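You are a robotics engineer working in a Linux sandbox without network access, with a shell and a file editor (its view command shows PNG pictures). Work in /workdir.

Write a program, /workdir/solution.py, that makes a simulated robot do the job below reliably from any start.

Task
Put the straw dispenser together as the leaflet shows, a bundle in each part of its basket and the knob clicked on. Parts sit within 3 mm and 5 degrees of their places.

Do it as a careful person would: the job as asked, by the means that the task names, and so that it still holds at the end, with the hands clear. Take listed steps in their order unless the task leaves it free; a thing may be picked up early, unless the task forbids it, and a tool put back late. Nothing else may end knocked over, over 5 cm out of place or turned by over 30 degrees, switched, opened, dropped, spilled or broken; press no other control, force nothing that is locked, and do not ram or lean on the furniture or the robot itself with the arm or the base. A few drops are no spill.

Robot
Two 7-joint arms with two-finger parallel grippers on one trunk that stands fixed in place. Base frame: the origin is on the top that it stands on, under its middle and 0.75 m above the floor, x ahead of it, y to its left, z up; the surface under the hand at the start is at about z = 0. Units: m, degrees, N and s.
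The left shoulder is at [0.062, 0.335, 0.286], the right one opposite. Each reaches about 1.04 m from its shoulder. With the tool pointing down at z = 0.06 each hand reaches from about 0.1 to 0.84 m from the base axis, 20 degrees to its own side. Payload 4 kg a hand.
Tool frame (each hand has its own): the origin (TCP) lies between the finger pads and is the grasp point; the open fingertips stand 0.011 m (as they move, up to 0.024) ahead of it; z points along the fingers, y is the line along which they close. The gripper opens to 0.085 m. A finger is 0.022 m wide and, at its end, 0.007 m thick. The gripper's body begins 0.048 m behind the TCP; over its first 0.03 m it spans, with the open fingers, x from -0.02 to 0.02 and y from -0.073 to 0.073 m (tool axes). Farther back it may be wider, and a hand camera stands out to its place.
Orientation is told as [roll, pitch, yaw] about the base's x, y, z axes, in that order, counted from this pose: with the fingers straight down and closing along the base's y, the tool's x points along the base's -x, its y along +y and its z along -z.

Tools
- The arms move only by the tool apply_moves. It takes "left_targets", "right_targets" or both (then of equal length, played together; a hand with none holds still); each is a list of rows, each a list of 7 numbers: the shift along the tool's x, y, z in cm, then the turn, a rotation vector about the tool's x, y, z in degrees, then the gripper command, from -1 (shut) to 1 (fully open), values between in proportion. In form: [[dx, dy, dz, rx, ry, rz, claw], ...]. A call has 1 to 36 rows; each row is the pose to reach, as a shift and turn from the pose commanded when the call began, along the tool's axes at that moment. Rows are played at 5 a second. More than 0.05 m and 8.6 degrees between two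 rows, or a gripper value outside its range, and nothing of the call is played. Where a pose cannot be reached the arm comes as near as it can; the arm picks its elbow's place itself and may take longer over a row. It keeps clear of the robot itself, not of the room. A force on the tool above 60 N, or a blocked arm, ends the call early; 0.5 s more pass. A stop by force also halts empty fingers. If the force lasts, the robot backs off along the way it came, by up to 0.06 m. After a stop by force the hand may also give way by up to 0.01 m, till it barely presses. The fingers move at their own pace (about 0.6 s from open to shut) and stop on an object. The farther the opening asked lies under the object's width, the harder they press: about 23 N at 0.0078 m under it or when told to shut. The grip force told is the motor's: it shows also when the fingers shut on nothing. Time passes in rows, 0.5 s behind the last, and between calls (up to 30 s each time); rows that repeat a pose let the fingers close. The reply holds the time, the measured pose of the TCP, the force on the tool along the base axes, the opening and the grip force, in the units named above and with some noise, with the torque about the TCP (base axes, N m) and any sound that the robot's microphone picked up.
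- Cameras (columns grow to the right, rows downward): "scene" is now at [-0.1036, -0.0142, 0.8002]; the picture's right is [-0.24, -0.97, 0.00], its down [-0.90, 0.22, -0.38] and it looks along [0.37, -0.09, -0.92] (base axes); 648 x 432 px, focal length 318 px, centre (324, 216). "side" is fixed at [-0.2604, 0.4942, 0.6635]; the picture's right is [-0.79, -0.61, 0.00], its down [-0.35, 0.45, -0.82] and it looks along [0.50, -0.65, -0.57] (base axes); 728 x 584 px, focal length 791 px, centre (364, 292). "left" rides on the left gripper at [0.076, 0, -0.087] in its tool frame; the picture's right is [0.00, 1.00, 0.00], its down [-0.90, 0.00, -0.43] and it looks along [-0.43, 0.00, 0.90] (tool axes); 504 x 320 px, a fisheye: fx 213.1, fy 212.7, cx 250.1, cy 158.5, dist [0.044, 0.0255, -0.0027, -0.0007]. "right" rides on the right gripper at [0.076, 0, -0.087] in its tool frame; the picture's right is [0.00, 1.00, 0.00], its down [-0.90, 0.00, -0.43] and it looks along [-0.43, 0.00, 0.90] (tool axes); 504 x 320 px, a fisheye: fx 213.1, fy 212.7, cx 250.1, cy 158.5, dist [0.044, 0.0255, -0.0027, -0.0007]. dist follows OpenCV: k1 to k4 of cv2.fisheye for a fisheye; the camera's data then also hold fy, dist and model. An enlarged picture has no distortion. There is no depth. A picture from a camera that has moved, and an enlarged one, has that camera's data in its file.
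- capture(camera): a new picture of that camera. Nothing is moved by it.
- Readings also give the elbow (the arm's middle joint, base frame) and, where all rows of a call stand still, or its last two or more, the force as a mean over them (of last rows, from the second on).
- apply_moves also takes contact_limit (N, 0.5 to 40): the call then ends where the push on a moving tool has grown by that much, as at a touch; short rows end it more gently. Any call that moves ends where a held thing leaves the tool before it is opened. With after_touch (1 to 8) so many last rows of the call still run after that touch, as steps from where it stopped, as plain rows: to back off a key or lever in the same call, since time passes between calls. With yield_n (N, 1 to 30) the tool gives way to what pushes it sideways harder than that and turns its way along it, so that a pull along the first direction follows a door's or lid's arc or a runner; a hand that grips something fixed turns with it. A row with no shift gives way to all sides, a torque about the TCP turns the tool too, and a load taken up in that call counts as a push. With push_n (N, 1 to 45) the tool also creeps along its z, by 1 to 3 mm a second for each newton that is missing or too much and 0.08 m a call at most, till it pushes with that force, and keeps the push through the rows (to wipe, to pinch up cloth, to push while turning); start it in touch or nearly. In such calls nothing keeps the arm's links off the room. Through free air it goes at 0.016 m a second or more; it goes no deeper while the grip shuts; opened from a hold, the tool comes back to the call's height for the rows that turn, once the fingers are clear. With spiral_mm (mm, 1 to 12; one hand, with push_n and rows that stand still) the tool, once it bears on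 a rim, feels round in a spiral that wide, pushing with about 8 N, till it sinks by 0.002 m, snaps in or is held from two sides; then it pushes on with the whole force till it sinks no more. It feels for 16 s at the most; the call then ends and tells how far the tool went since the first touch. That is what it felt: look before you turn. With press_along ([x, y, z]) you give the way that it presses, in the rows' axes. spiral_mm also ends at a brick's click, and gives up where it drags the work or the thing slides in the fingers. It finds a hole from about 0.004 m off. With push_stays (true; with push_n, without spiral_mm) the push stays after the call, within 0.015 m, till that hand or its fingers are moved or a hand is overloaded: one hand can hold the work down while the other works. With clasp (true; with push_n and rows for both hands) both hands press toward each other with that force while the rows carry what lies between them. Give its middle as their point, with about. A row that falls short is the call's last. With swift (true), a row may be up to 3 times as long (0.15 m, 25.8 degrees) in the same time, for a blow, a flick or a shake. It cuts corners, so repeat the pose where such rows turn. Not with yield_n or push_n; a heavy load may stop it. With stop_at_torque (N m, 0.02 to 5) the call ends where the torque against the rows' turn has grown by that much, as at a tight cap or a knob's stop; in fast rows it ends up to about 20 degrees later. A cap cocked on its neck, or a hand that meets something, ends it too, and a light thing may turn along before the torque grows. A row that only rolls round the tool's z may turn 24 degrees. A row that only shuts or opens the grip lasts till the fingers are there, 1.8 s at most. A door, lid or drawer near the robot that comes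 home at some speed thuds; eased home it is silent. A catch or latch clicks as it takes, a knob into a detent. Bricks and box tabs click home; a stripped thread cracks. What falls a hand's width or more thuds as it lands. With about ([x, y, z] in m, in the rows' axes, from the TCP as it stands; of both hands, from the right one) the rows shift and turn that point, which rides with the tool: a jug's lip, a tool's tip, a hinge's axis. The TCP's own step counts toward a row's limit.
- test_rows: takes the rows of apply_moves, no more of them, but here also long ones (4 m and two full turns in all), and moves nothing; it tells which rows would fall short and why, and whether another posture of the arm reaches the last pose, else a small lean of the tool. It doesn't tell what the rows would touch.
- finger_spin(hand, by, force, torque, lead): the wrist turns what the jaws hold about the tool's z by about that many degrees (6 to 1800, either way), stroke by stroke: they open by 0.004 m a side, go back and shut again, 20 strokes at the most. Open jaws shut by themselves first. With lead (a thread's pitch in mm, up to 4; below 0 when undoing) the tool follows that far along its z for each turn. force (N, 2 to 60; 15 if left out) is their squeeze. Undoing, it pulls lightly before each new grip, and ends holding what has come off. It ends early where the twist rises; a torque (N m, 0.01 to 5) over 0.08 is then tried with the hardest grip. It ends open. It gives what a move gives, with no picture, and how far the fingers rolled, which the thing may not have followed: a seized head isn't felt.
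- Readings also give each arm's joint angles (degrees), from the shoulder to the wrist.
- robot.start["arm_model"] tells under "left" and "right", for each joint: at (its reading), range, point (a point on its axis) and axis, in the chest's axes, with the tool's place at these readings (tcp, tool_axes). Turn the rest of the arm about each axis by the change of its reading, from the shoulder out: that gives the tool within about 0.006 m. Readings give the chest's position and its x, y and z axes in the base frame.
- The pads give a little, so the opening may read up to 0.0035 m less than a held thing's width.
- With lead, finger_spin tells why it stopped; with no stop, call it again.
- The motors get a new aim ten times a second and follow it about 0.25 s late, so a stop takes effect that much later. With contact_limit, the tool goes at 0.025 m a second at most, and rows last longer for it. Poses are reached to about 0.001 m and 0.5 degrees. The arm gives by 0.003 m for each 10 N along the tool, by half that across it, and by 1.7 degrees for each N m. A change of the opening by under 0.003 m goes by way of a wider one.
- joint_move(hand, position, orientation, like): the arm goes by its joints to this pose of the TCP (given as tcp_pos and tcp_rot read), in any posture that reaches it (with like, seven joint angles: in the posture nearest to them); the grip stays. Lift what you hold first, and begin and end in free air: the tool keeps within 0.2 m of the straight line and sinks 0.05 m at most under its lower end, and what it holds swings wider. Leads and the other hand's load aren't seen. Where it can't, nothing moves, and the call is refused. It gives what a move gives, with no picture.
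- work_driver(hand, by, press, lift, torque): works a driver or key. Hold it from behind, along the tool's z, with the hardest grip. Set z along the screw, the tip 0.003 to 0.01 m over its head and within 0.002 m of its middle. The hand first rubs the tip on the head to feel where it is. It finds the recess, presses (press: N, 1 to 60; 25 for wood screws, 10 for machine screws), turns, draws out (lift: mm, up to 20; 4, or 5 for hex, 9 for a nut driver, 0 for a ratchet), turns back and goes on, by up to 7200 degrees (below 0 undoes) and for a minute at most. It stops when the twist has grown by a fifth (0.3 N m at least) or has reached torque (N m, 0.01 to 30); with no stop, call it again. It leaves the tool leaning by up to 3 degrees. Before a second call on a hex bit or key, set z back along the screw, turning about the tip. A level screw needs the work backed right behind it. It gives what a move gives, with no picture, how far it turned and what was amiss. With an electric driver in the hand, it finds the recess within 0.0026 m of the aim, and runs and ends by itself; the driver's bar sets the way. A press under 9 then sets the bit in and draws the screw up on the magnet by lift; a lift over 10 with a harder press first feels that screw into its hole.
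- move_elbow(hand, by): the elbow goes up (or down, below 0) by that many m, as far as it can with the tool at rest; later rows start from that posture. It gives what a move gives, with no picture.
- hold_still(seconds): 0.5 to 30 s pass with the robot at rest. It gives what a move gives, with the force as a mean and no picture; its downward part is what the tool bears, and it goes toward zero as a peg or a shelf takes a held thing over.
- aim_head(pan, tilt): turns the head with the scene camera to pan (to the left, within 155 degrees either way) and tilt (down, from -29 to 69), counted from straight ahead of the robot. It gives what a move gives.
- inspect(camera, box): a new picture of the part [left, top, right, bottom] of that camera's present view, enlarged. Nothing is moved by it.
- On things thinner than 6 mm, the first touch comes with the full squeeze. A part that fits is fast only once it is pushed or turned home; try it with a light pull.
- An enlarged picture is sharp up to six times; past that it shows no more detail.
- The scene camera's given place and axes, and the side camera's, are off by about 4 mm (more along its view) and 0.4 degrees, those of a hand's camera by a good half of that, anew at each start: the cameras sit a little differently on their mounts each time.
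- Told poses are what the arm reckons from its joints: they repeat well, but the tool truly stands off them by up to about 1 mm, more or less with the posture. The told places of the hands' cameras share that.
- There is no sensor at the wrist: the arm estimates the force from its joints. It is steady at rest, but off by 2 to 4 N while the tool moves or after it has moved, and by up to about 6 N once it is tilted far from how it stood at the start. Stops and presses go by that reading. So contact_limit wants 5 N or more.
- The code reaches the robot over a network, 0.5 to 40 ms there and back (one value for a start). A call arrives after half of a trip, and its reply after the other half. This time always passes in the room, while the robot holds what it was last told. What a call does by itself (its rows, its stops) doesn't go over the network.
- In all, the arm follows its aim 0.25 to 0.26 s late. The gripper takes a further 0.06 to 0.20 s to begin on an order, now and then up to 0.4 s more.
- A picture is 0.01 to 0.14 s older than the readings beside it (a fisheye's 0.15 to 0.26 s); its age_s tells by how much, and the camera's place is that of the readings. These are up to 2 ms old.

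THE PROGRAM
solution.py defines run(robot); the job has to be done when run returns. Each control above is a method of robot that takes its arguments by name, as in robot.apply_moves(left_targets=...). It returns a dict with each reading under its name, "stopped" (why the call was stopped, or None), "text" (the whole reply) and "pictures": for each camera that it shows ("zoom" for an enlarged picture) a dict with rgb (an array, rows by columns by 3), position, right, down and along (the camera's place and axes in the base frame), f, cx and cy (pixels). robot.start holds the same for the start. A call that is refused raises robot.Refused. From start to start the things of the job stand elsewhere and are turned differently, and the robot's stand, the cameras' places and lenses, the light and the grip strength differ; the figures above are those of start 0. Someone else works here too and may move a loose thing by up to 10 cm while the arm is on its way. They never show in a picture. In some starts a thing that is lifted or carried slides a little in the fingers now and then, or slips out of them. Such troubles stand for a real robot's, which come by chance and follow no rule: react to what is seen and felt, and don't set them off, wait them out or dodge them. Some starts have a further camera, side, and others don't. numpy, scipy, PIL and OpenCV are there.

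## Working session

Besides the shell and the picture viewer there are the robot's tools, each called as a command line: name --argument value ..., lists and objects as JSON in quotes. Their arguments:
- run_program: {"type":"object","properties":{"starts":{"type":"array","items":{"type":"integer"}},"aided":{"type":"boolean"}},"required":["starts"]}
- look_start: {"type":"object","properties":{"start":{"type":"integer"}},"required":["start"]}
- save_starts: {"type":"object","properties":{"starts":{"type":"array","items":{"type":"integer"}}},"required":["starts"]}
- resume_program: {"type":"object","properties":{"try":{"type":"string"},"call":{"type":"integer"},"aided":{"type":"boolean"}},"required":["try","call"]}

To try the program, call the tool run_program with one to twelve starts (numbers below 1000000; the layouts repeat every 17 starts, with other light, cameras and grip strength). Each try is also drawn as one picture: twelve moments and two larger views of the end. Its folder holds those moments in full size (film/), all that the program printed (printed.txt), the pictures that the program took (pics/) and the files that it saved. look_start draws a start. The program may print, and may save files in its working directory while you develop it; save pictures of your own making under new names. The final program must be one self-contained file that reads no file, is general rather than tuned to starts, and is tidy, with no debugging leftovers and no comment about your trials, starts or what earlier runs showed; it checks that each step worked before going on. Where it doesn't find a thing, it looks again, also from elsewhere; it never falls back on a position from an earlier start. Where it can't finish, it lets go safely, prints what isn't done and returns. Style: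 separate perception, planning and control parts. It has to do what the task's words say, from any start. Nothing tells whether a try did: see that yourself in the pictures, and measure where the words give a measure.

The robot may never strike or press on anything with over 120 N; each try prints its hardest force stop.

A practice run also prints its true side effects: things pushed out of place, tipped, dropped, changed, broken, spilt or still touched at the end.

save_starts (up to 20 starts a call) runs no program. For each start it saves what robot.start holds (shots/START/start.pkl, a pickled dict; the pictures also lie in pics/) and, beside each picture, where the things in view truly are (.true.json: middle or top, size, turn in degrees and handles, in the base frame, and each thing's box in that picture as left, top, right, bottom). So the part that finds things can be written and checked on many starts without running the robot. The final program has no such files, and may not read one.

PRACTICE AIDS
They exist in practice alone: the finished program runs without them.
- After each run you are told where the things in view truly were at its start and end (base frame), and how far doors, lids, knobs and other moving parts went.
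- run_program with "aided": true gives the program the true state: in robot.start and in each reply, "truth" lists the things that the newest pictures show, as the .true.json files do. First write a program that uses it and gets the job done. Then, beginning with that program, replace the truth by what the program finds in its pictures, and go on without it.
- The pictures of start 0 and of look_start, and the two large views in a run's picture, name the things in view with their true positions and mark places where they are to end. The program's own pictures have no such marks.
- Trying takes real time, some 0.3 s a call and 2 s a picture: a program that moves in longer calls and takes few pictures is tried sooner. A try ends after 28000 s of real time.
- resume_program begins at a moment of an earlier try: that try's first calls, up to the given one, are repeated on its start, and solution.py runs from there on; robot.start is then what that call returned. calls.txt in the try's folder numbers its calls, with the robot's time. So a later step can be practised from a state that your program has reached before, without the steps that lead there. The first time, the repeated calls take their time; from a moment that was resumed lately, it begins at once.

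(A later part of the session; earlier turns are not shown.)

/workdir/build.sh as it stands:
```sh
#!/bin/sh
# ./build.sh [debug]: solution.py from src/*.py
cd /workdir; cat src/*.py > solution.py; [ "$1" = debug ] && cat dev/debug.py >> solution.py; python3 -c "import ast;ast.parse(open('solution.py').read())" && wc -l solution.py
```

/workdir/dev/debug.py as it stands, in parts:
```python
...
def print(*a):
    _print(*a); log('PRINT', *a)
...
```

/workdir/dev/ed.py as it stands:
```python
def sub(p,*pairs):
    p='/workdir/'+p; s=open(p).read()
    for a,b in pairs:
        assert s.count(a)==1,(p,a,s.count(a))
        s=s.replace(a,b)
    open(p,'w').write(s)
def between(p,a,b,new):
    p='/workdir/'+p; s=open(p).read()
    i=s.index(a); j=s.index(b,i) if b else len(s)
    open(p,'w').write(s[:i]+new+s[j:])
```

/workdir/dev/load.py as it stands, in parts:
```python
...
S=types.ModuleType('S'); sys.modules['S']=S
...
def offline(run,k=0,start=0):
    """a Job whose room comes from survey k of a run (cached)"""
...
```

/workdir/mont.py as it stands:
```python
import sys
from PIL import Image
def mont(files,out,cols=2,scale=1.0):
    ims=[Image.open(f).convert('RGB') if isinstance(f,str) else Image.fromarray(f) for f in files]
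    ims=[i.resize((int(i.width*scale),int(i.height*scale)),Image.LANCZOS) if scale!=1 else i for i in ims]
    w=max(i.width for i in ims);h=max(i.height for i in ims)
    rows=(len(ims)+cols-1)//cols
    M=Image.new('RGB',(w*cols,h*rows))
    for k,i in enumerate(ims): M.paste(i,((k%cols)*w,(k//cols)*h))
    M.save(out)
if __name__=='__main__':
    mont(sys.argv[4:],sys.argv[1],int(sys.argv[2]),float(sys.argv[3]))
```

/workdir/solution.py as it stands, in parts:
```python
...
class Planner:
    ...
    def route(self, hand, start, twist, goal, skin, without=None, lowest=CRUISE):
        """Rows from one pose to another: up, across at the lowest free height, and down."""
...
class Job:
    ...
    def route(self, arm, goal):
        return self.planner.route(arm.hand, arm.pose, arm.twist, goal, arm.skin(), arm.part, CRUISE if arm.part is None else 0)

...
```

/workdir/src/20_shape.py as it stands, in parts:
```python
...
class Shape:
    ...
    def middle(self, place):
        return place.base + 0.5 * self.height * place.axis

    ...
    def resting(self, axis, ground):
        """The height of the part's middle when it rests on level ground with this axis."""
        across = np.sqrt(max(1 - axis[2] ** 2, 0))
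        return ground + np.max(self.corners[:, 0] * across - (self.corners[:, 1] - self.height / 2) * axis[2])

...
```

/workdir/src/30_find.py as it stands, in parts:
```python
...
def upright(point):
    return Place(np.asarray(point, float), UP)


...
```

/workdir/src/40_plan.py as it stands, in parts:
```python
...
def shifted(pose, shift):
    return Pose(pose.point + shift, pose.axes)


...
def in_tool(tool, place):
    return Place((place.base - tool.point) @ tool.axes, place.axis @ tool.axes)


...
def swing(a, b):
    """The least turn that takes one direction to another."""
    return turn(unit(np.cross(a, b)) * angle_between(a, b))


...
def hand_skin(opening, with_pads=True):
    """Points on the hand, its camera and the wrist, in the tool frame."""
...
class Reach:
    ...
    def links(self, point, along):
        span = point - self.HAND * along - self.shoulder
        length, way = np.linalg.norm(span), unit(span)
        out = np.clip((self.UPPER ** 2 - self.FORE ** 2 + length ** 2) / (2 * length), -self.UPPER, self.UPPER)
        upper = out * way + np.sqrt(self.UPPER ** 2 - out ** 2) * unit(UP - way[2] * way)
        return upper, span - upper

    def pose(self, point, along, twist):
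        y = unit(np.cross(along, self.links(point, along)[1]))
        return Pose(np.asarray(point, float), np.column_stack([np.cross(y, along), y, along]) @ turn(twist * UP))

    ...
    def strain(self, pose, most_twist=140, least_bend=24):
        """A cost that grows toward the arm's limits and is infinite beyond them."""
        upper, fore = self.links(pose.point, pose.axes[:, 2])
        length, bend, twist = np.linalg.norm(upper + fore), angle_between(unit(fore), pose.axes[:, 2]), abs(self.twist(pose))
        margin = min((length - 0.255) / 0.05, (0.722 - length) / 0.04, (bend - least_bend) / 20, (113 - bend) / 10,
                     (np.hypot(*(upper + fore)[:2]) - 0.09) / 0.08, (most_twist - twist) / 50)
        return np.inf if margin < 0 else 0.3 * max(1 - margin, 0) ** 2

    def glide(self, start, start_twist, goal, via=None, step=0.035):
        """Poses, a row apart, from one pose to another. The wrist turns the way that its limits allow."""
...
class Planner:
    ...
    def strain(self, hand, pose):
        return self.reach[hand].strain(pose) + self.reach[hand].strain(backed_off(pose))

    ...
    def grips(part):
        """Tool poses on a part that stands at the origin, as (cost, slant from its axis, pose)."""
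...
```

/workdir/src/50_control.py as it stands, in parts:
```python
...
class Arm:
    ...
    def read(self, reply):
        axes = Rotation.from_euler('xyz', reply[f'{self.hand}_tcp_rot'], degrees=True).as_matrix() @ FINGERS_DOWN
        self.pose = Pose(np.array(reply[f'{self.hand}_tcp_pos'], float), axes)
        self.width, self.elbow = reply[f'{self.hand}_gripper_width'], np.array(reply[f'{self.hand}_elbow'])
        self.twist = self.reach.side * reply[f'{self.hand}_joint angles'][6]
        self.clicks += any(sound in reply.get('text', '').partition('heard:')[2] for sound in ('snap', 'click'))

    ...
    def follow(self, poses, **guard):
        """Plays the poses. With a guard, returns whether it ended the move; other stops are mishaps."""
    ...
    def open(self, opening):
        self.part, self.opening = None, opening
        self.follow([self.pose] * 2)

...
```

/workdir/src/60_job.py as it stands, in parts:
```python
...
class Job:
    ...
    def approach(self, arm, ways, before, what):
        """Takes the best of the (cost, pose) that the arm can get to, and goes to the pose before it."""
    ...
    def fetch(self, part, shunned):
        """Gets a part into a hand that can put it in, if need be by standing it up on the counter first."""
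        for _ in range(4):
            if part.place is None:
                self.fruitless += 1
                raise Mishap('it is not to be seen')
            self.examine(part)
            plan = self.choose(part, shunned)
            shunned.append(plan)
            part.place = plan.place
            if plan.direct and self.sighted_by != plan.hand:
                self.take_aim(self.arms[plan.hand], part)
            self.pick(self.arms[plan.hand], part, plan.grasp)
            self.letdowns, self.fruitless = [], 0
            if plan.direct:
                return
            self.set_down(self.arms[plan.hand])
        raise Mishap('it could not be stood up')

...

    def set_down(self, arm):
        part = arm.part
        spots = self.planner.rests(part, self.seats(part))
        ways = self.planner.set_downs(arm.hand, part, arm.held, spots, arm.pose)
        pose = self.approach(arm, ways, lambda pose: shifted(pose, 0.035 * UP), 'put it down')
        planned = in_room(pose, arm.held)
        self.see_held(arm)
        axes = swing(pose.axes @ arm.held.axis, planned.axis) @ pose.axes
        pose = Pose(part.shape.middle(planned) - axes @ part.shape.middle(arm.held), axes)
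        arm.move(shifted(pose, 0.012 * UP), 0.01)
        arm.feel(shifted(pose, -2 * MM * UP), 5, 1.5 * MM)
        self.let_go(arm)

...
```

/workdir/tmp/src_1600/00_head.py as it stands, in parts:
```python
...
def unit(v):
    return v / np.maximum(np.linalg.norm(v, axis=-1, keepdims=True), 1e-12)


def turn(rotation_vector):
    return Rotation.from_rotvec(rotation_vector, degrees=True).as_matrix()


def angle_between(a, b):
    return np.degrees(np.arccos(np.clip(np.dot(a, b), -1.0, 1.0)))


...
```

```bash
cd /workdir && python3 - <<'E'
exec(open('dev/ed.py').read())
between('src/40_plan.py','    def strain(self, pose, most_twist=140','    def glide(','''    def strain(self, pose, most_twist=160, least_bend=24):
        """A cost that grows toward the arm's limits and is infinite beyond them."""
        upper, fore = self.links(pose.point, pose.axes[:, 2])
        length, bend = np.linalg.norm(upper + fore), angle_between(unit(fore), pose.axes[:, 2])
        margin = min((length - 0.255) / 0.05, (0.722 - length) / 0.04, (bend - least_bend) / 20, (113 - bend) / 10,
                     (np.hypot(*(upper + fore)[:2]) - 0.09) / 0.08)
        twist = abs(self.twist(pose))
        return np.inf if margin < 0 or twist > most_twist else 0.3 * max(1 - margin, (twist - 90) / 50, 0) ** 2

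''')
E
cat > tmp/t16.py <<'E'
exec(open('/workdir/dev/load.py').read())
job=offline('016_start20',0); P=job.planner
part=job.parts[5]
for cost,slant,g in P.grips(part):
    if slant!=135: continue
    held=S.in_tool(g,S.upright([0,0,0]))
    print(S.angle_between(held.axis,-S.UP),end=' ')
    for lean in (60,72,80):
        top = S.turn(lean * S.unit(np.cross(held.axis, -S.UP))) @ held.axis
        axes = S.swing(S.FINGERS_DOWN @ top, S.UP) @ S.FINGERS_DOWN
        point = part.shape.resting(axes @ held.axis, 0) * S.UP - axes @ part.shape.middle(held)
        print(lean,'%.1f'%(1000*(point[2] + (S.hand_skin(part.width) @ axes[2]).min())),'tilt %.0f camz %.1f'%(S.angle_between(axes[:,2],-S.UP),axes[2,0]),end=' | ')
    print()
E
python3 tmp/t16.py
```

```text
135.0 60 -3.8 tilt 75 camz 1.0 | 72 17.2 tilt 63 camz 0.9 | 80 18.1 tilt 55 camz 0.8 | 
135.0 60 -4.6 tilt 75 camz 1.0 | 72 15.8 tilt 63 camz 0.9 | 80 16.4 tilt 55 camz 0.8 | 
135.0 60 -5.6 tilt 75 camz 1.0 | 72 14.0 tilt 63 camz 0.9 | 80 14.1 tilt 55 camz 0.8 | 
135.0 60 -6.9 tilt 75 camz 1.0 | 72 11.7 tilt 63 camz 0.9 | 80 11.2 tilt 55 camz 0.8 | 
135.0 60 -42.2 tilt 75 camz -1.0 | 72 -14.3 tilt 63 camz -0.9 | 80 4.7 tilt 55 camz -0.8 | 
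135.0 60 -43.0 tilt 75 camz -1.0 | 72 -15.7 tilt 63 camz -0.9 | 80 3.0 tilt 55 camz -0.8 | 
135.0 60 -44.1 tilt 75 camz -1.0 | 72 -17.5 tilt 63 camz -0.9 | 80 0.7 tilt 55 camz -0.8 | 
135.0 60 -45.3 tilt 75 camz -1.0 | 72 -19.8 tilt 63 camz -0.9 | 80 -2.2 tilt 55 camz -0.8 | 
```

```bash
cd /workdir && sed -e 's/for idx,tilts in (.*/for idx,tilts in ((5,(168,180)),(6,(120,180))):/' tmp/t13.py > tmp/t13b.py; time python3 tmp/t13b.py
```

```text
lid 87 grips
   168 [0.22, -0.08] 0 right staged tilt 48 slant 120 low 1.6 cost 0.46 | tilt 60 camz 0.9 lean 60 [188. 295.  21.] 2.9s
   168 [0.22, -0.08] 180 left staged tilt 48 slant 120 low 1.6 cost 0.46 | tilt 60 camz 0.9 lean 60 [ 128. -205.   21.] 3.2s
   168 [0.44, -0.1] 260 left staged tilt 11 slant 165 low 4.7 cost 0.60 | tilt 5 camz 0.1 lean 170 [ 240. -212.   22.] 2.1s
   180 [0.22, -0.08] 180 left staged tilt 60 slant 120 low 1.2 cost 0.66 | tilt 48 camz -0.7 lean 72 [279. -85.  25.] 2.8s
   180 [0.44, -0.1] 260 left staged tilt 45 slant 135 low 0.4 cost 1.59 | tilt 63 camz 0.9 lean 72 [300. 100.  33.] 2.8s
knob 97 grips
   120 [0.22, -0.08] 0 left direct tilt 30 slant 90 low 3.5 cost 0.09 | tilt 90 camz -1.0 lean 0 [ 361. -186.  152.] 1.7s
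   120 [0.22, -0.08] 180 left direct tilt 30 slant 90 low 3.5 cost 0.09 | tilt 90 camz -1.0 lean 0 [ 361. -186.  152.] 0.8s
   120 [0.44, -0.1] 260 right staged tilt 19 slant 135 low 7.4 cost 0.53 | tilt 45 camz -0.7 lean 90 [280. -84.  12.] 2.8s
   180 [0.22, -0.08] 180 left staged tilt 45 slant 135 low 4.6 cost 0.01 | tilt 45 camz 0.7 lean 90 [280. -84.  12.] 3.6s
   180 [0.44, -0.1] 260 right staged tilt 45 slant 135 low 4.6 cost 0.09 | tilt 45 camz 0.7 lean 90 [191. 180.  12.] 3.8s
real	0m28.538s
user	0m28.670s
sys	0m0.092s
```

```bash
cd /workdir && python3 - <<'E'
exec(open('dev/ed.py').read())
sub('src/60_job.py',
 ("            self.set_down(self.arms[plan.hand])\n","            self.set_down(self.arms[plan.hand], haste=sum(not plan.direct for plan in shunned))\n"),
 ("    def set_down(self, arm):","    def set_down(self, arm, haste=1):"),
 ("spots, arm.pose)\n        pose = self.approach(arm, ways, lambda pose: shifted(pose, 0.035","spots, arm.pose, haste)\n        pose = self.approach(arm, ways, lambda pose: shifted(pose, 0.035"))
E
./build.sh debug
```

```text
1827 solution.py
```

run_program --starts '[20,31,2,4,5,9,10,13]' --aided true

```text
start 20: the program ran to its end; ended at 12 s after 11 calls; force stops 0; side effects: none; picture: runs/017_start20/film.png
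truly, at the start (base frame, m): dispenser foot middle [0.36, -0.186, 0.011], turned 122.0 degrees; clear straw jar middle [0.286, 0.369, 0.059], turned 18.0 degrees; lift basket middle [0.159, 0.271, 0.076], turned 97.0 degrees; straw bundle middle [0.378, 0.261, 0.059], turned -90.0 degrees; straw bundle middle [0.378, 0.209, 0.059], turned -90.0 degrees; straw bundle middle [0.377, 0.157, 0.059], turned -90.0 degrees; domed lid middle [0.089, 0.051, 0.011], turned -93.0 degrees; lift knob middle [0.435, 0.052, 0.012], turned 98.0 degrees; napkin box middle [0.631, 0.343, 0.03], turned -110.0 degrees; napkin box base middle [0.484, 0.404, 0.007], turned -104.0 degrees; straw dispenser leaflet middle [0.555, 0.021, 0.133], turned -90.0 degrees; straw board middle [0.329, 0.161, 0.02], turned -90.0 degrees; standing paper napkin middle [0.349, -0.34, 0.09], its own corners [[0.348, -0.308, 0.04], [0.353, -0.372, 0.04], [0.355, -0.382, 0.138], [0.342, -0.298, 0.138]], 8% lying open; salt shaker middle [0.57, -0.3, 0.044], turned -90.0 degrees; full napkin box middle [0.35, -0.34, 0.035], turned -82.0 degrees; boxed napkin stack middle [0.35, -0.34, 0.022]
truly, at the end (base frame, m): dispenser foot middle [0.36, -0.186, 0.011], turned 122.0 degrees; clear straw jar middle [0.286, 0.369, 0.059], turned 18.0 degrees; lift basket middle [0.159, 0.271, 0.076], turned 97.0 degrees; straw bundle middle [0.378, 0.261, 0.059], turned -90.0 degrees; straw bundle middle [0.378, 0.209, 0.059], turned -90.0 degrees; straw bundle middle [0.377, 0.157, 0.059], turned -90.0 degrees; domed lid middle [0.089, 0.051, 0.011], turned -93.0 degrees; lift knob middle [0.435, 0.052, 0.012], turned 98.0 degrees; standing paper napkin middle [0.349, -0.34, 0.09], its own corners [[0.348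, -0.308, 0.04], [0.353, -0.372, 0.04], [0.355, -0.382, 0.138], [0.342, -0.298, 0.138]], 8% lying open; napkin wrapper middle [0.288, 0.638, 0.019]; spray bottle trigger middle [0.602, -0.695, 0.225], turned to -0.0 degrees (shut 0.0, open 20.0); open paper napkin middle [0.34, -0.58, 0.001], its own corners [[0.243, -0.468, 0.0], [0.228, -0.677, 0.0], [0.437, -0.692, 0.0], [0.452, -0.483, 0.0]], 100% lying open; napkin stack middle [0.285, 0.646, 0.017]; full napkin box middle [0.35, -0.34, 0.035], turned -82.0 degrees
truly, parts that move: spray bottle trigger turns from 0 (shut) to 20 (open) degrees: -0 at the start, -0 to -0 on the way, -0 at the end
376, in complete
    self.survey()
    ~~~~~~~~~~~^^
  File "solution.py", line 1460, in survey
    self.travel(self.bring_out(hand), arm.reach.pose(station, -UP, twist))
    ~~~~~~~~~~~^^^^^^^^^^^^^^^^^^^^^^^^^^^^^^^^^^^^^^^^^^^^^^^^^^^^^^^^^^^
  File "solution.py", line 1417, in travel
    arm.cruise(route)
    ~~~~~~~~~~^^^^^^^
  File "solution.py", line 1821, in cruise
    return _cruise(arm, route)
  File "solution.py", line 1235, in cruise
    self.follow([route[i] for i in stage] + route[-1:] * 2 * (stage[-1] == len(route) - 1))
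                                            ~~~~~~~~~~~~~~~^~~~~~~~~~~~~~~~~~~~~~~~~~~~~~~
TypeError: can't multiply sequence by non-int of type 'numpy.bool'

start 31: the program ran to its end; ended at 12 s after 11 calls; force stops 0; side effects: none; picture: runs/017_start31/film.png
truly, at the start (base frame, m): dispenser foot middle [0.318, -0.154, 0.011], turned 131.0 degrees; clear straw jar middle [0.349, 0.004, 0.063], turned 64.0 degrees; lift basket middle [0.174, 0.214, 0.076], turned 70.0 degrees; straw bundle middle [0.358, 0.265, 0.059], turned -90.0 degrees; straw bundle middle [0.358, 0.213, 0.059], turned -90.0 degrees; straw bundle middle [0.358, 0.161, 0.059], turned -90.0 degrees; domed lid middle [0.247, -0.027, 0.011], turned 49.0 degrees; lift knob middle [0.267, 0.047, 0.02], turned -99.0 degrees; straw dispenser leaflet middle [0.569, 0.033, 0.133], turned -96.0 degrees; straw board middle [0.31, 0.165, 0.02], turned -90.0 degrees; standing paper napkin middle [0.349, -0.34, 0.09], its own corners [[0.348, -0.308, 0.04], [0.353, -0.372, 0.04], [0.355, -0.382, 0.138], [0.342, -0.298, 0.138]], 8% lying open; salt shaker middle [0.57, -0.3, 0.044], turned -90.0 degrees; full napkin box middle [0.35, -0.34, 0.035], turned -82.0 degrees; napkin box base middle [0.451, 0.409, 0.007], turned -92.0 degrees; boxed napkin stack middle [0.35, -0.34, 0.022]; full napkin box base middle [0.35, -0.34, 0.007], turned -82.0 degrees
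truly, at the end (base frame, m): dispenser foot middle [0.318, -0.154, 0.011], turned 131.0 degrees; clear straw jar middle [0.349, 0.004, 0.063], turned 64.0 degrees; lift basket middle [0.174, 0.214, 0.076], turned 70.0 degrees; straw bundle middle [0.358, 0.265, 0.059], turned -90.0 degrees; straw bundle middle [0.358, 0.213, 0.059], turned -90.0 degrees; straw bundle middle [0.358, 0.161, 0.059], turned -90.0 degrees; domed lid middle [0.247, -0.027, 0.011], turned 49.0 degrees; lift knob middle [0.267, 0.047, 0.02], turned -99.0 degrees; standing paper napkin middle [0.349, -0.34, 0.09], its own corners [[0.348, -0.308, 0.04], [0.353, -0.372, 0.04], [0.355, -0.382, 0.138], [0.342, -0.298, 0.138]], 8% lying open; napkin wrapper middle [0.288, 0.638, 0.019]; open paper napkin middle [0.34, -0.58, 0.001], its own corners [[0.243, -0.468, 0.0], [0.228, -0.677, 0.0], [0.437, -0.692, 0.0], [0.452, -0.483, 0.0]], 100% lying open; spray bottle trigger middle [0.602, -0.695, 0.225], turned to -0.0 degrees (shut 0.0, open 20.0); napkin stack middle [0.285, 0.646, 0.017]; napkin box base middle [0.451, 0.409, 0.007], turned -92.0 degrees; full napkin box middle [0.35, -0.34, 0.035], turned -82.0 degrees
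truly, parts that move: spray bottle trigger turns from 0 (shut) to 20 (open) degrees: -0 at the start, -0 to -0 on the way, -0 at the end
376, in complete
    self.survey()
    ~~~~~~~~~~~^^
  File "solution.py", line 1460, in survey
    self.travel(self.bring_out(hand), arm.reach.pose(station, -UP, twist))
    ~~~~~~~~~~~^^^^^^^^^^^^^^^^^^^^^^^^^^^^^^^^^^^^^^^^^^^^^^^^^^^^^^^^^^^
  File "solution.py", line 1417, in travel
    arm.cruise(route)
    ~~~~~~~~~~^^^^^^^
  File "solution.py", line 1821, in cruise
    return _cruise(arm, route)
  File "solution.py", line 1235, in cruise
    self.follow([route[i] for i in stage] + route[-1:] * 2 * (stage[-1] == len(route) - 1))
                                            ~~~~~~~~~~~~~~~^~~~~~~~~~~~~~~~~~~~~~~~~~~~~~~
TypeError: can't multiply sequence by non-int of type 'numpy.bool'

start 2: the program ran to its end; ended at 13 s after 11 calls; force stops 0; side effects: none; picture: runs/017_start2/film.png
truly, at the start (base frame, m): dispenser foot middle [0.192, -0.181, 0.011], turned -33.0 degrees; clear straw jar middle [0.359, -0.061, 0.059], turned 48.0 degrees; lift basket middle [0.267, 0.118, 0.084], turned 31.0 degrees; straw bundle middle [0.358, 0.265, 0.059], turned -90.0 degrees; straw bundle middle [0.358, 0.213, 0.059], turned -90.0 degrees; straw bundle middle [0.358, 0.161, 0.059], turned -90.0 degrees; domed lid middle [0.077, 0.21, 0.011], turned 134.0 degrees; lift knob middle [0.327, 0.343, 0.012], turned -144.0 degrees; straw dispenser leaflet middle [0.577, 0.007, 0.133], turned -100.0 degrees; napkin box base middle [0.487, 0.366, 0.007], turned -96.0 degrees; salt shaker middle [0.57, -0.3, 0.044], turned -90.0 degrees; napkin box middle [0.641, 0.326, 0.03], turned -102.0 degrees;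 straw board middle [0.31, 0.165, 0.02], turned -90.0 degrees; standing paper napkin middle [0.349, -0.34, 0.09], its own corners [[0.348, -0.308, 0.04], [0.353, -0.372, 0.04], [0.355, -0.382, 0.138], [0.342, -0.298, 0.138]], 8% lying open; pepper shaker middle [0.58, -0.37, 0.044], turned -90.0 degrees; full napkin box middle [0.35, -0.34, 0.035], turned -82.0 degrees
truly, at the end (base frame, m): dispenser foot middle [0.192, -0.181, 0.011], turned -33.0 degrees; clear straw jar middle [0.359, -0.061, 0.059], turned 48.0 degrees; lift basket middle [0.267, 0.118, 0.084], turned 31.0 degrees; straw bundle middle [0.358, 0.265, 0.059], turned -90.0 degrees; straw bundle middle [0.358, 0.213, 0.059], turned -90.0 degrees; straw bundle middle [0.358, 0.161, 0.059], turned -90.0 degrees; domed lid middle [0.077, 0.21, 0.011], turned 134.0 degrees; lift knob middle [0.327, 0.343, 0.012], turned -144.0 degrees; standing paper napkin middle [0.349, -0.34, 0.09], its own corners [[0.348, -0.308, 0.04], [0.353, -0.372, 0.04], [0.355, -0.382, 0.138], [0.342, -0.298, 0.138]], 8% lying open; napkin wrapper middle [0.288, 0.638, 0.019]; open paper napkin middle [0.34, -0.58, 0.001], its own corners [[0.243, -0.468, 0.0], [0.228, -0.677, 0.0], [0.437, -0.692, 0.0], [0.452, -0.483, 0.0]], 100% lying open; napkin stack middle [0.285, 0.646, 0.017]; spray bottle trigger middle [0.603, -0.694, 0.225], turned to -0.0 degrees (shut 0.0, open 20.0); full napkin box middle [0.35, -0.34, 0.035], turned -82.0 degrees
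truly, parts that move: spray bottle trigger turns from 0 (shut) to 20 (open) degrees: -0 at the start, -0 to -0 on the way, -0 at the end
376, in complete
    self.survey()
    ~~~~~~~~~~~^^
  File "solution.py", line 1460, in survey
    self.travel(self.bring_out(hand), arm.reach.pose(station, -UP, twist))
    ~~~~~~~~~~~^^^^^^^^^^^^^^^^^^^^^^^^^^^^^^^^^^^^^^^^^^^^^^^^^^^^^^^^^^^
  File "solution.py", line 1417, in travel
    arm.cruise(route)
    ~~~~~~~~~~^^^^^^^
  File "solution.py", line 1821, in cruise
    return _cruise(arm, route)
  File "solution.py", line 1235, in cruise
    self.follow([route[i] for i in stage] + route[-1:] * 2 * (stage[-1] == len(route) - 1))
                                            ~~~~~~~~~~~~~~~^~~~~~~~~~~~~~~~~~~~~~~~~~~~~~~
TypeError: can't multiply sequence by non-int of type 'numpy.bool'

start 4: the program ran to its end; ended at 12 s after 10 calls; force stops 0; side effects: none; picture: runs/017_start4/film.png
truly, at the start (base frame, m): dispenser foot middle [0.276, -0.185, 0.011], turned 168.0 degrees; clear straw jar middle [0.39, -0.114, 0.059], turned 91.0 degrees; lift basket middle [0.296, 0.126, 0.084], turned -146.0 degrees; straw bundle middle [0.357, 0.242, 0.059], turned -90.0 degrees; straw bundle middle [0.358, 0.19, 0.059], turned -90.0 degrees; straw bundle middle [0.358, 0.138, 0.059], turned -90.0 degrees; domed lid middle [0.164, 0.317, 0.011], turned -169.0 degrees; lift knob middle [0.225, 0.217, 0.02], turned 28.0 degrees; straw board middle [0.31, 0.141, 0.02], turned -90.0 degrees; straw dispenser leaflet middle [0.55, 0.0, 0.133], turned -90.0 degrees; napkin box base middle [0.503, 0.34, 0.007], turned -94.0 degrees; napkin box middle [0.658, 0.304, 0.03], turned -101.0 degrees; standing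 paper napkin middle [0.349, -0.34, 0.09], its own corners [[0.348, -0.308, 0.04], [0.353, -0.372, 0.04], [0.355, -0.382, 0.138], [0.342, -0.298, 0.138]], 8% lying open; full napkin box middle [0.35, -0.34, 0.035], turned -82.0 degrees; boxed napkin stack middle [0.35, -0.34, 0.022]; salt shaker middle [0.57, -0.3, 0.044], turned -90.0 degrees
truly, at the end (base frame, m): dispenser foot middle [0.276, -0.185, 0.011], turned 168.0 degrees; clear straw jar middle [0.39, -0.114, 0.059], turned 91.0 degrees; lift basket middle [0.296, 0.126, 0.084], turned -146.0 degrees; straw bundle middle [0.357, 0.242, 0.059], turned -90.0 degrees; straw bundle middle [0.358, 0.19, 0.059], turned -90.0 degrees; straw bundle middle [0.358, 0.138, 0.059], turned -90.0 degrees; domed lid middle [0.164, 0.317, 0.011], turned -169.0 degrees; lift knob middle [0.225, 0.217, 0.02], turned 28.0 degrees; standing paper napkin middle [0.349, -0.34, 0.09], its own corners [[0.348, -0.308, 0.04], [0.353, -0.372, 0.04], [0.355, -0.382, 0.138], [0.342, -0.298, 0.138]], 8% lying open; napkin wrapper middle [0.288, 0.638, 0.019]; open paper napkin middle [0.34, -0.58, 0.001], its own corners [[0.243, -0.468, 0.0], [0.228, -0.677, 0.0], [0.437, -0.692, 0.0], [0.452, -0.483, 0.0]], 100% lying open; napkin stack middle [0.285, 0.646, 0.017]; spray bottle trigger middle [0.602, -0.695, 0.225], turned to -0.0 degrees (shut 0.0, open 20.0); full napkin box middle [0.35, -0.34, 0.035], turned -82.0 degrees
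truly, parts that move: spray bottle trigger turns from 0 (shut) to 20 (open) degrees: -0 at the start, -0 to -0 on the way, -0 at the end
376, in complete
    self.survey()
    ~~~~~~~~~~~^^
  File "solution.py", line 1460, in survey
    self.travel(self.bring_out(hand), arm.reach.pose(station, -UP, twist))
    ~~~~~~~~~~~^^^^^^^^^^^^^^^^^^^^^^^^^^^^^^^^^^^^^^^^^^^^^^^^^^^^^^^^^^^
  File "solution.py", line 1417, in travel
    arm.cruise(route)
    ~~~~~~~~~~^^^^^^^
  File "solution.py", line 1821, in cruise
    return _cruise(arm, route)
  File "solution.py", line 1235, in cruise
    self.follow([route[i] for i in stage] + route[-1:] * 2 * (stage[-1] == len(route) - 1))
                                            ~~~~~~~~~~~~~~~^~~~~~~~~~~~~~~~~~~~~~~~~~~~~~~
TypeError: can't multiply sequence by non-int of type 'numpy.bool'

start 5: the program ran to its end; ended at 11 s after 11 calls; force stops 0; side effects: none; picture: runs/017_start5/film.png
truly, at the start (base frame, m): dispenser foot middle [0.261, -0.241, 0.011], turned -179.0 degrees; clear straw jar middle [0.229, 0.353, 0.059], turned -127.0 degrees; lift basket middle [0.301, -0.101, 0.076], turned -170.0 degrees; straw bundle middle [0.308, 0.215, 0.059], turned -90.0 degrees; straw bundle middle [0.308, 0.163, 0.059], turned -90.0 degrees; straw bundle middle [0.308, 0.111, 0.059], turned -90.0 degrees; domed lid middle [0.404, 0.249, 0.011], turned 104.0 degrees; lift knob middle [0.179, -0.053, 0.012], turned -82.0 degrees; straw dispenser leaflet middle [0.491, -0.044, 0.133], turned -91.0 degrees; straw board middle [0.26, 0.115, 0.02], turned -90.0 degrees; salt shaker middle [0.52, -0.35, 0.044], turned -90.0 degrees; napkin box middle [0.555, 0.288, 0.03], turned -124.0 degrees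; standing paper napkin middle [0.299, -0.39, 0.09], its own corners [[0.298, -0.358, 0.04], [0.303, -0.422, 0.04], [0.305, -0.432, 0.138], [0.292, -0.348, 0.138]], 8% lying open; pepper shaker middle [0.53, -0.42, 0.044], turned -90.0 degrees; napkin box base middle [0.428, 0.383, 0.007], turned -118.0 degrees; full napkin box middle [0.3, -0.39, 0.035], turned -82.0 degrees
truly, at the end (base frame, m): dispenser foot middle [0.261, -0.241, 0.011], turned -179.0 degrees; clear straw jar middle [0.229, 0.353, 0.059], turned -127.0 degrees; lift basket middle [0.301, -0.101, 0.076], turned -170.0 degrees; straw bundle middle [0.308, 0.215, 0.059], turned -90.0 degrees; straw bundle middle [0.308, 0.163, 0.059], turned -90.0 degrees; straw bundle middle [0.308, 0.111, 0.059], turned -90.0 degrees; domed lid middle [0.404, 0.249, 0.011], turned 104.0 degrees; lift knob middle [0.179, -0.053, 0.012], turned -82.0 degrees; standing paper napkin middle [0.299, -0.39, 0.09], its own corners [[0.298, -0.358, 0.04], [0.303, -0.422, 0.04], [0.305, -0.432, 0.138], [0.292, -0.348, 0.138]], 8% lying open; spray bottle trigger middle [0.552, -0.745, 0.225], turned to -0.0 degrees (shut 0.0, open 20.0); napkin wrapper middle [0.238, 0.588, 0.019]; napkin stack middle [0.235, 0.596, 0.017]; open paper napkin middle [0.29, -0.63, 0.001], its own corners [[0.193, -0.518, 0.0], [0.178, -0.727, 0.0], [0.387, -0.742, 0.0], [0.402, -0.533, 0.0]], 100% lying open; full napkin box middle [0.3, -0.39, 0.035], turned -82.0 degrees; boxed napkin stack middle [0.3, -0.39, 0.022]; napkin box base middle [0.428, 0.383, 0.007], turned -118.0 degrees
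truly, parts that move: spray bottle trigger turns from 0 (shut) to 20 (open) degrees: -0 at the start, -0 to -0 on the way, -0 at the end
376, in complete
    self.survey()
    ~~~~~~~~~~~^^
  File "solution.py", line 1460, in survey
    self.travel(self.bring_out(hand), arm.reach.pose(station, -UP, twist))
    ~~~~~~~~~~~^^^^^^^^^^^^^^^^^^^^^^^^^^^^^^^^^^^^^^^^^^^^^^^^^^^^^^^^^^^
  File "solution.py", line 1417, in travel
    arm.cruise(route)
    ~~~~~~~~~~^^^^^^^
  File "solution.py", line 1821, in cruise
    return _cruise(arm, route)
  File "solution.py", line 1235, in cruise
    self.follow([route[i] for i in stage] + route[-1:] * 2 * (stage[-1] == len(route) - 1))
                                            ~~~~~~~~~~~~~~~^~~~~~~~~~~~~~~~~~~~~~~~~~~~~~~
TypeError: can't multiply sequence by non-int of type 'numpy.bool'

start 9: the program ran to its end; ended at 15 s after 10 calls; force stops 0; side effects: none; picture: runs/017_start9/film.png
truly, at the start (base frame, m): dispenser foot middle [0.308, -0.122, 0.011], turned 92.0 degrees; clear straw jar middle [0.282, 0.242, 0.067], turned 44.0 degrees; lift basket middle [0.337, 0.353, 0.076], turned -109.0 degrees; straw bundle middle [0.358, 0.265, 0.059], turned -90.0 degrees; straw bundle middle [0.358, 0.213, 0.059], turned -90.0 degrees; straw bundle middle [0.358, 0.161, 0.059], turned -90.0 degrees; domed lid middle [0.356, -0.019, 0.011], turned -2.0 degrees; lift knob middle [0.214, -0.121, 0.012], turned 157.0 degrees; straw dispenser leaflet middle [0.532, 0.029, 0.133], turned -86.0 degrees; standing paper napkin middle [0.349, -0.34, 0.09], its own corners [[0.348, -0.308, 0.04], [0.353, -0.372, 0.04], [0.355, -0.382, 0.138], [0.342, -0.298, 0.138]], 8% lying open; straw board middle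 [0.31, 0.165, 0.02], turned -90.0 degrees; salt shaker middle [0.57, -0.3, 0.044], turned -90.0 degrees; full napkin box middle [0.35, -0.34, 0.035], turned -82.0 degrees; napkin box base middle [0.498, 0.389, 0.007], turned -97.0 degrees; boxed napkin stack middle [0.35, -0.34, 0.022]; full napkin box base middle [0.35, -0.34, 0.007], turned -82.0 degrees
truly, at the end (base frame, m): dispenser foot middle [0.308, -0.122, 0.011], turned 92.0 degrees; clear straw jar middle [0.282, 0.242, 0.067], turned 44.0 degrees; lift basket middle [0.337, 0.353, 0.076], turned -109.0 degrees; straw bundle middle [0.358, 0.265, 0.059], turned -90.0 degrees; straw bundle middle [0.358, 0.213, 0.059], turned -90.0 degrees; straw bundle middle [0.358, 0.161, 0.059], turned -90.0 degrees; domed lid middle [0.356, -0.019, 0.011], turned -2.0 degrees; lift knob middle [0.214, -0.121, 0.012], turned 157.0 degrees; standing paper napkin middle [0.349, -0.34, 0.09], its own corners [[0.348, -0.308, 0.04], [0.353, -0.372, 0.04], [0.355, -0.382, 0.138], [0.342, -0.298, 0.138]], 8% lying open; napkin wrapper middle [0.288, 0.638, 0.019]; open paper napkin middle [0.34, -0.58, 0.001], its own corners [[0.243, -0.468, 0.0], [0.228, -0.677, 0.0], [0.437, -0.692, 0.0], [0.452, -0.483, 0.0]], 100% lying open; napkin stack middle [0.285, 0.646, 0.017]; spray bottle trigger middle [0.602, -0.695, 0.225], turned to -0.0 degrees (shut 0.0, open 20.0); full napkin box middle [0.35, -0.34, 0.035], turned -82.0 degrees
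truly, parts that move: spray bottle trigger turns from 0 (shut) to 20 (open) degrees: -0 at the start, -0 to -0 on the way, -0 at the end
376, in complete
    self.survey()
    ~~~~~~~~~~~^^
  File "solution.py", line 1460, in survey
    self.travel(self.bring_out(hand), arm.reach.pose(station, -UP, twist))
    ~~~~~~~~~~~^^^^^^^^^^^^^^^^^^^^^^^^^^^^^^^^^^^^^^^^^^^^^^^^^^^^^^^^^^^
  File "solution.py", line 1417, in travel
    arm.cruise(route)
    ~~~~~~~~~~^^^^^^^
  File "solution.py", line 1821, in cruise
    return _cruise(arm, route)
  File "solution.py", line 1235, in cruise
    self.follow([route[i] for i in stage] + route[-1:] * 2 * (stage[-1] == len(route) - 1))
                                            ~~~~~~~~~~~~~~~^~~~~~~~~~~~~~~~~~~~~~~~~~~~~~~
TypeError: can't multiply sequence by non-int of type 'numpy.bool'

start 10: the program ran to its end; ended at 12 s after 11 calls; force stops 0; side effects: none; picture: runs/017_start10/film.png
truly, at the start (base frame, m): dispenser foot middle [0.233, -0.095, 0.011], turned 150.0 degrees; clear straw jar middle [0.323, -0.221, 0.059], turned 17.0 degrees; lift basket middle [0.288, 0.046, 0.084], turned -79.0 degrees; straw bundle middle [0.358, 0.265, 0.059], turned -90.0 degrees; straw bundle middle [0.358, 0.213, 0.059], turned -90.0 degrees; straw bundle middle [0.358, 0.161, 0.059], turned -90.0 degrees; domed lid middle [0.352, -0.041, 0.011], turned -171.0 degrees; lift knob middle [0.325, 0.342, 0.012], turned 159.0 degrees; salt shaker middle [0.57, -0.3, 0.044], turned -90.0 degrees; straw dispenser leaflet middle [0.521, -0.029, 0.133], turned -91.0 degrees; standing paper napkin middle [0.349, -0.34, 0.09], its own corners [[0.348, -0.308, 0.04], [0.353, -0.372, 0.04], [0.355, -0.382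, 0.138], [0.342, -0.298, 0.138]], 8% lying open; pepper shaker middle [0.58, -0.37, 0.044], turned -90.0 degrees; full napkin box middle [0.35, -0.34, 0.035], turned -82.0 degrees; boxed napkin stack middle [0.35, -0.34, 0.022]; full napkin box base middle [0.35, -0.34, 0.007], turned -82.0 degrees; napkin box middle [0.61, 0.358, 0.03], turned -110.0 degrees
truly, at the end (base frame, m): dispenser foot middle [0.233, -0.095, 0.011], turned 150.0 degrees; clear straw jar middle [0.323, -0.221, 0.059], turned 17.0 degrees; lift basket middle [0.288, 0.046, 0.084], turned -79.0 degrees; straw bundle middle [0.358, 0.265, 0.059], turned -90.0 degrees; straw bundle middle [0.358, 0.213, 0.059], turned -90.0 degrees; straw bundle middle [0.358, 0.161, 0.059], turned -90.0 degrees; domed lid middle [0.352, -0.041, 0.011], turned -171.0 degrees; lift knob middle [0.325, 0.342, 0.012], turned 159.0 degrees; standing paper napkin middle [0.349, -0.34, 0.09], its own corners [[0.348, -0.308, 0.04], [0.353, -0.372, 0.04], [0.355, -0.382, 0.138], [0.342, -0.298, 0.138]], 8% lying open; napkin wrapper middle [0.288, 0.638, 0.019]; open paper napkin middle [0.34, -0.58, 0.001], its own corners [[0.243, -0.468, 0.0], [0.228, -0.677, 0.0], [0.437, -0.692, 0.0], [0.452, -0.483, 0.0]], 100% lying open; napkin stack middle [0.285, 0.646, 0.017]; spray bottle trigger middle [0.602, -0.695, 0.225], turned to -0.0 degrees (shut 0.0, open 20.0); full napkin box middle [0.35, -0.34, 0.035], turned -82.0 degrees; napkin box base middle [0.463, 0.418, 0.007], turned -103.0 degrees
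truly, parts that move: spray bottle trigger turns from 0 (shut) to 20 (open) degrees: -0 at the start, -0 to -0 on the way, -0 at the end
376, in complete
    self.survey()
    ~~~~~~~~~~~^^
  File "solution.py", line 1460, in survey
    self.travel(self.bring_out(hand), arm.reach.pose(station, -UP, twist))
    ~~~~~~~~~~~^^^^^^^^^^^^^^^^^^^^^^^^^^^^^^^^^^^^^^^^^^^^^^^^^^^^^^^^^^^
  File "solution.py", line 1417, in travel
    arm.cruise(route)
    ~~~~~~~~~~^^^^^^^
  File "solution.py", line 1821, in cruise
    return _cruise(arm, route)
  File "solution.py", line 1235, in cruise
    self.follow([route[i] for i in stage] + route[-1:] * 2 * (stage[-1] == len(route) - 1))
                                            ~~~~~~~~~~~~~~~^~~~~~~~~~~~~~~~~~~~~~~~~~~~~~~
TypeError: can't multiply sequence by non-int of type 'numpy.bool'

start 13: the program ran to its end; ended at 11 s after 10 calls; force stops 0; side effects: none; picture: runs/017_start13/film.png
truly, at the start (base frame, m): dispenser foot middle [0.376, -0.207, 0.011], turned 179.0 degrees; clear straw jar middle [0.199, -0.111, 0.059], turned 101.0 degrees; lift basket middle [0.171, 0.084, 0.076], turned -165.0 degrees; straw bundle middle [0.358, 0.265, 0.059], turned -90.0 degrees; straw bundle middle [0.358, 0.213, 0.059], turned -90.0 degrees; straw bundle middle [0.358, 0.161, 0.059], turned -90.0 degrees; domed lid middle [0.242, 0.197, 0.019], turned -130.0 degrees; lift knob middle [0.231, 0.293, 0.02], turned 125.0 degrees; salt shaker middle [0.57, -0.3, 0.044], turned -90.0 degrees; standing paper napkin middle [0.349, -0.34, 0.09], its own corners [[0.348, -0.308, 0.04], [0.353, -0.372, 0.04], [0.355, -0.382, 0.138], [0.342, -0.298, 0.138]], 8% lying open; pepper shaker middle [0.58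, -0.37, 0.044], turned -90.0 degrees; full napkin box middle [0.35, -0.34, 0.035], turned -82.0 degrees; straw dispenser leaflet middle [0.572, 0.028, 0.133], turned -95.0 degrees; boxed napkin stack middle [0.35, -0.34, 0.022]; full napkin box base middle [0.35, -0.34, 0.007], turned -82.0 degrees; napkin box base middle [0.459, 0.397, 0.007], turned -96.0 degrees
truly, at the end (base frame, m): dispenser foot middle [0.376, -0.207, 0.011], turned 179.0 degrees; clear straw jar middle [0.199, -0.111, 0.059], turned 101.0 degrees; lift basket middle [0.171, 0.084, 0.076], turned -165.0 degrees; straw bundle middle [0.358, 0.265, 0.059], turned -90.0 degrees; straw bundle middle [0.358, 0.213, 0.059], turned -90.0 degrees; straw bundle middle [0.358, 0.161, 0.059], turned -90.0 degrees; domed lid middle [0.242, 0.197, 0.019], turned -130.0 degrees; lift knob middle [0.231, 0.293, 0.02], turned 125.0 degrees; standing paper napkin middle [0.349, -0.34, 0.09], its own corners [[0.348, -0.308, 0.04], [0.353, -0.372, 0.04], [0.355, -0.382, 0.138], [0.342, -0.298, 0.138]], 8% lying open; napkin wrapper middle [0.288, 0.638, 0.019]; open paper napkin middle [0.34, -0.58, 0.001], its own corners [[0.243, -0.468, 0.0], [0.228, -0.677, 0.0], [0.437, -0.692, 0.0], [0.452, -0.483, 0.0]], 100% lying open; napkin stack middle [0.285, 0.646, 0.017]; spray bottle trigger middle [0.602, -0.695, 0.225], turned to -0.0 degrees (shut 0.0, open 20.0); full napkin box middle [0.35, -0.34, 0.035], turned -82.0 degrees; napkin box base middle [0.459, 0.397, 0.007], turned -96.0 degrees
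truly, parts that move: spray bottle trigger turns from 0 (shut) to 20 (open) degrees: -0 at the start, -0 to -0 on the way, -0 at the end
376, in complete
    self.survey()
    ~~~~~~~~~~~^^
  File "solution.py", line 1460, in survey
    self.travel(self.bring_out(hand), arm.reach.pose(station, -UP, twist))
    ~~~~~~~~~~~^^^^^^^^^^^^^^^^^^^^^^^^^^^^^^^^^^^^^^^^^^^^^^^^^^^^^^^^^^^
  File "solution.py", line 1417, in travel
    arm.cruise(route)
    ~~~~~~~~~~^^^^^^^
  File "solution.py", line 1821, in cruise
    return _cruise(arm, route)
  File "solution.py", line 1235, in cruise
    self.follow([route[i] for i in stage] + route[-1:] * 2 * (stage[-1] == len(route) - 1))
                                            ~~~~~~~~~~~~~~~^~~~~~~~~~~~~~~~~~~~~~~~~~~~~~~
TypeError: can't multiply sequence by non-int of type 'numpy.bool'
```

```bash
cd /workdir && python3 - <<'E'
exec(open('dev/ed.py').read())
between('src/50_control.py',"        for stage in np.array_split(","            sunk = ","""        ends = np.linspace(0, len(route), 2 + len(route) // 14).astype(int)
        for first, last in zip(ends, ends[1:]):
            self.follow((route + 2 * route[-1:])[first:last + 2 * (last == len(route))])
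""")
E
./build.sh debug; python3 -m pyflakes solution.py 2>&1 | head
```

```text
1828 solution.py
python3.13: No module named pyflakes
```

run_program --starts '[20,31]' --aided true

```text
start 20: the program ran to its end; ended at 661 s after 393 calls; force stops 0; side effects: none; picture: runs/018_start20/film.png
truly, at the start (base frame, m): dispenser foot middle [0.36, -0.186, 0.011], turned 122.0 degrees; clear straw jar middle [0.286, 0.369, 0.059], turned 18.0 degrees; lift basket middle [0.159, 0.271, 0.076], turned 97.0 degrees; straw bundle middle [0.378, 0.261, 0.059], turned -90.0 degrees; straw bundle middle [0.378, 0.209, 0.059], turned -90.0 degrees; straw bundle middle [0.377, 0.157, 0.059], turned -90.0 degrees; domed lid middle [0.089, 0.051, 0.011], turned -93.0 degrees; lift knob middle [0.435, 0.052, 0.012], turned 98.0 degrees; napkin box middle [0.631, 0.343, 0.03], turned -110.0 degrees; napkin box base middle [0.484, 0.404, 0.007], turned -104.0 degrees; straw dispenser leaflet middle [0.555, 0.021, 0.133], turned -90.0 degrees; straw board middle [0.329, 0.161, 0.02], turned -90.0 degrees; standing paper napkin middle [0.349, -0.34, 0.09], its own corners [[0.348, -0.308, 0.04], [0.353, -0.372, 0.04], [0.355, -0.382, 0.138], [0.342, -0.298, 0.138]], 8% lying open; salt shaker middle [0.57, -0.3, 0.044], turned -90.0 degrees; full napkin box middle [0.35, -0.34, 0.035], turned -82.0 degrees; boxed napkin stack middle [0.35, -0.34, 0.022]
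truly, at the end (base frame, m): dispenser foot middle [0.36, -0.186, 0.011], turned 122.0 degrees; clear straw jar middle [0.36, -0.186, 0.067], turned -57.0 degrees; lift basket middle [0.361, -0.186, 0.088], turned 36.0 degrees; straw bundle middle [0.369, -0.196, 0.066], turned -61.0 degrees; straw bundle middle [0.348, -0.187, 0.066], turned -61.0 degrees; straw bundle middle [0.368, -0.175, 0.066], turned -105.0 degrees; domed lid middle [0.361, -0.185, 0.131], turned -152.0 degrees; lift knob middle [0.361, -0.186, 0.164], turned -14.0 degrees; standing paper napkin middle [0.349, -0.34, 0.09], its own corners [[0.348, -0.308, 0.04], [0.353, -0.372, 0.04], [0.355, -0.382, 0.138], [0.342, -0.298, 0.138]], 8% lying open; napkin wrapper middle [0.288, 0.638, 0.019]; open paper napkin middle [0.34, -0.58, 0.001], its own corners [[0.243, -0.468, 0.0], [0.228, -0.677, 0.0], [0.437, -0.692, 0.0], [0.452, -0.483, 0.0]], 100% lying open; spray bottle trigger middle [0.602, -0.695, 0.225], turned to -0.0 degrees (shut 0.0, open 20.0); napkin stack middle [0.285, 0.646, 0.017]; full napkin box middle [0.35, -0.34, 0.035], turned -82.0 degrees
truly, parts that move: spray bottle trigger turns from 0 (shut) to 20 (open) degrees: -0 at the start, -0 to -0 on the way, -0 at the end
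The dispenser is together.

start 31: the program ran to its end; ended at 658 s after 440 calls; force stops 0; side effects: none; picture: runs/018_start31/film.png
truly, at the start (base frame, m): dispenser foot middle [0.318, -0.154, 0.011], turned 131.0 degrees; clear straw jar middle [0.349, 0.004, 0.063], turned 64.0 degrees; lift basket middle [0.174, 0.214, 0.076], turned 70.0 degrees; straw bundle middle [0.358, 0.265, 0.059], turned -90.0 degrees; straw bundle middle [0.358, 0.213, 0.059], turned -90.0 degrees; straw bundle middle [0.358, 0.161, 0.059], turned -90.0 degrees; domed lid middle [0.247, -0.027, 0.011], turned 49.0 degrees; lift knob middle [0.267, 0.047, 0.02], turned -99.0 degrees; straw dispenser leaflet middle [0.569, 0.033, 0.133], turned -96.0 degrees; straw board middle [0.31, 0.165, 0.02], turned -90.0 degrees; standing paper napkin middle [0.349, -0.34, 0.09], its own corners [[0.348, -0.308, 0.04], [0.353, -0.372, 0.04], [0.355, -0.382, 0.138], [0.342, -0.298, 0.138]], 8% lying open; salt shaker middle [0.57, -0.3, 0.044], turned -90.0 degrees; full napkin box middle [0.35, -0.34, 0.035], turned -82.0 degrees; napkin box base middle [0.451, 0.409, 0.007], turned -92.0 degrees; boxed napkin stack middle [0.35, -0.34, 0.022]; full napkin box base middle [0.35, -0.34, 0.007], turned -82.0 degrees
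truly, at the end (base frame, m): dispenser foot middle [0.318, -0.154, 0.011], turned 131.0 degrees; clear straw jar middle [0.318, -0.155, 0.067], turned 63.0 degrees; lift basket middle [0.318, -0.155, 0.088], turned 24.0 degrees; straw bundle middle [0.304, -0.154, 0.066], turned -133.0 degrees; straw bundle middle [0.322, -0.168, 0.066], turned -142.0 degrees; straw bundle middle [0.325, -0.145, 0.066], turned -16.0 degrees; domed lid middle [0.318, -0.156, 0.131], turned 49.0 degrees; lift knob middle [0.318, -0.155, 0.164], turned -131.0 degrees; standing paper napkin middle [0.349, -0.34, 0.09], its own corners [[0.348, -0.308, 0.04], [0.353, -0.372, 0.04], [0.355, -0.382, 0.138], [0.342, -0.298, 0.138]], 8% lying open; napkin wrapper middle [0.288, 0.638, 0.019]; open paper napkin middle [0.34, -0.58, 0.001], its own corners [[0.243, -0.468, 0.0], [0.228, -0.677, 0.0], [0.437, -0.692, 0.0], [0.452, -0.483, 0.0]], 100% lying open; spray bottle trigger middle [0.602, -0.695, 0.225], turned to -0.0 degrees (shut 0.0, open 20.0); napkin stack middle [0.285, 0.646, 0.017]; napkin box base middle [0.451, 0.409, 0.007], turned -92.0 degrees; full napkin box middle [0.35, -0.34, 0.035], turned -82.0 degrees
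truly, parts that move: spray bottle trigger turns from 0 (shut) to 20 (open) degrees: -0 at the start, -0 to -0 on the way, -0 at the end
bundle 1: the bundle 1 slipped out of the fingers.
bundle 3: it is not where it was seen.
The dispenser is together.
```

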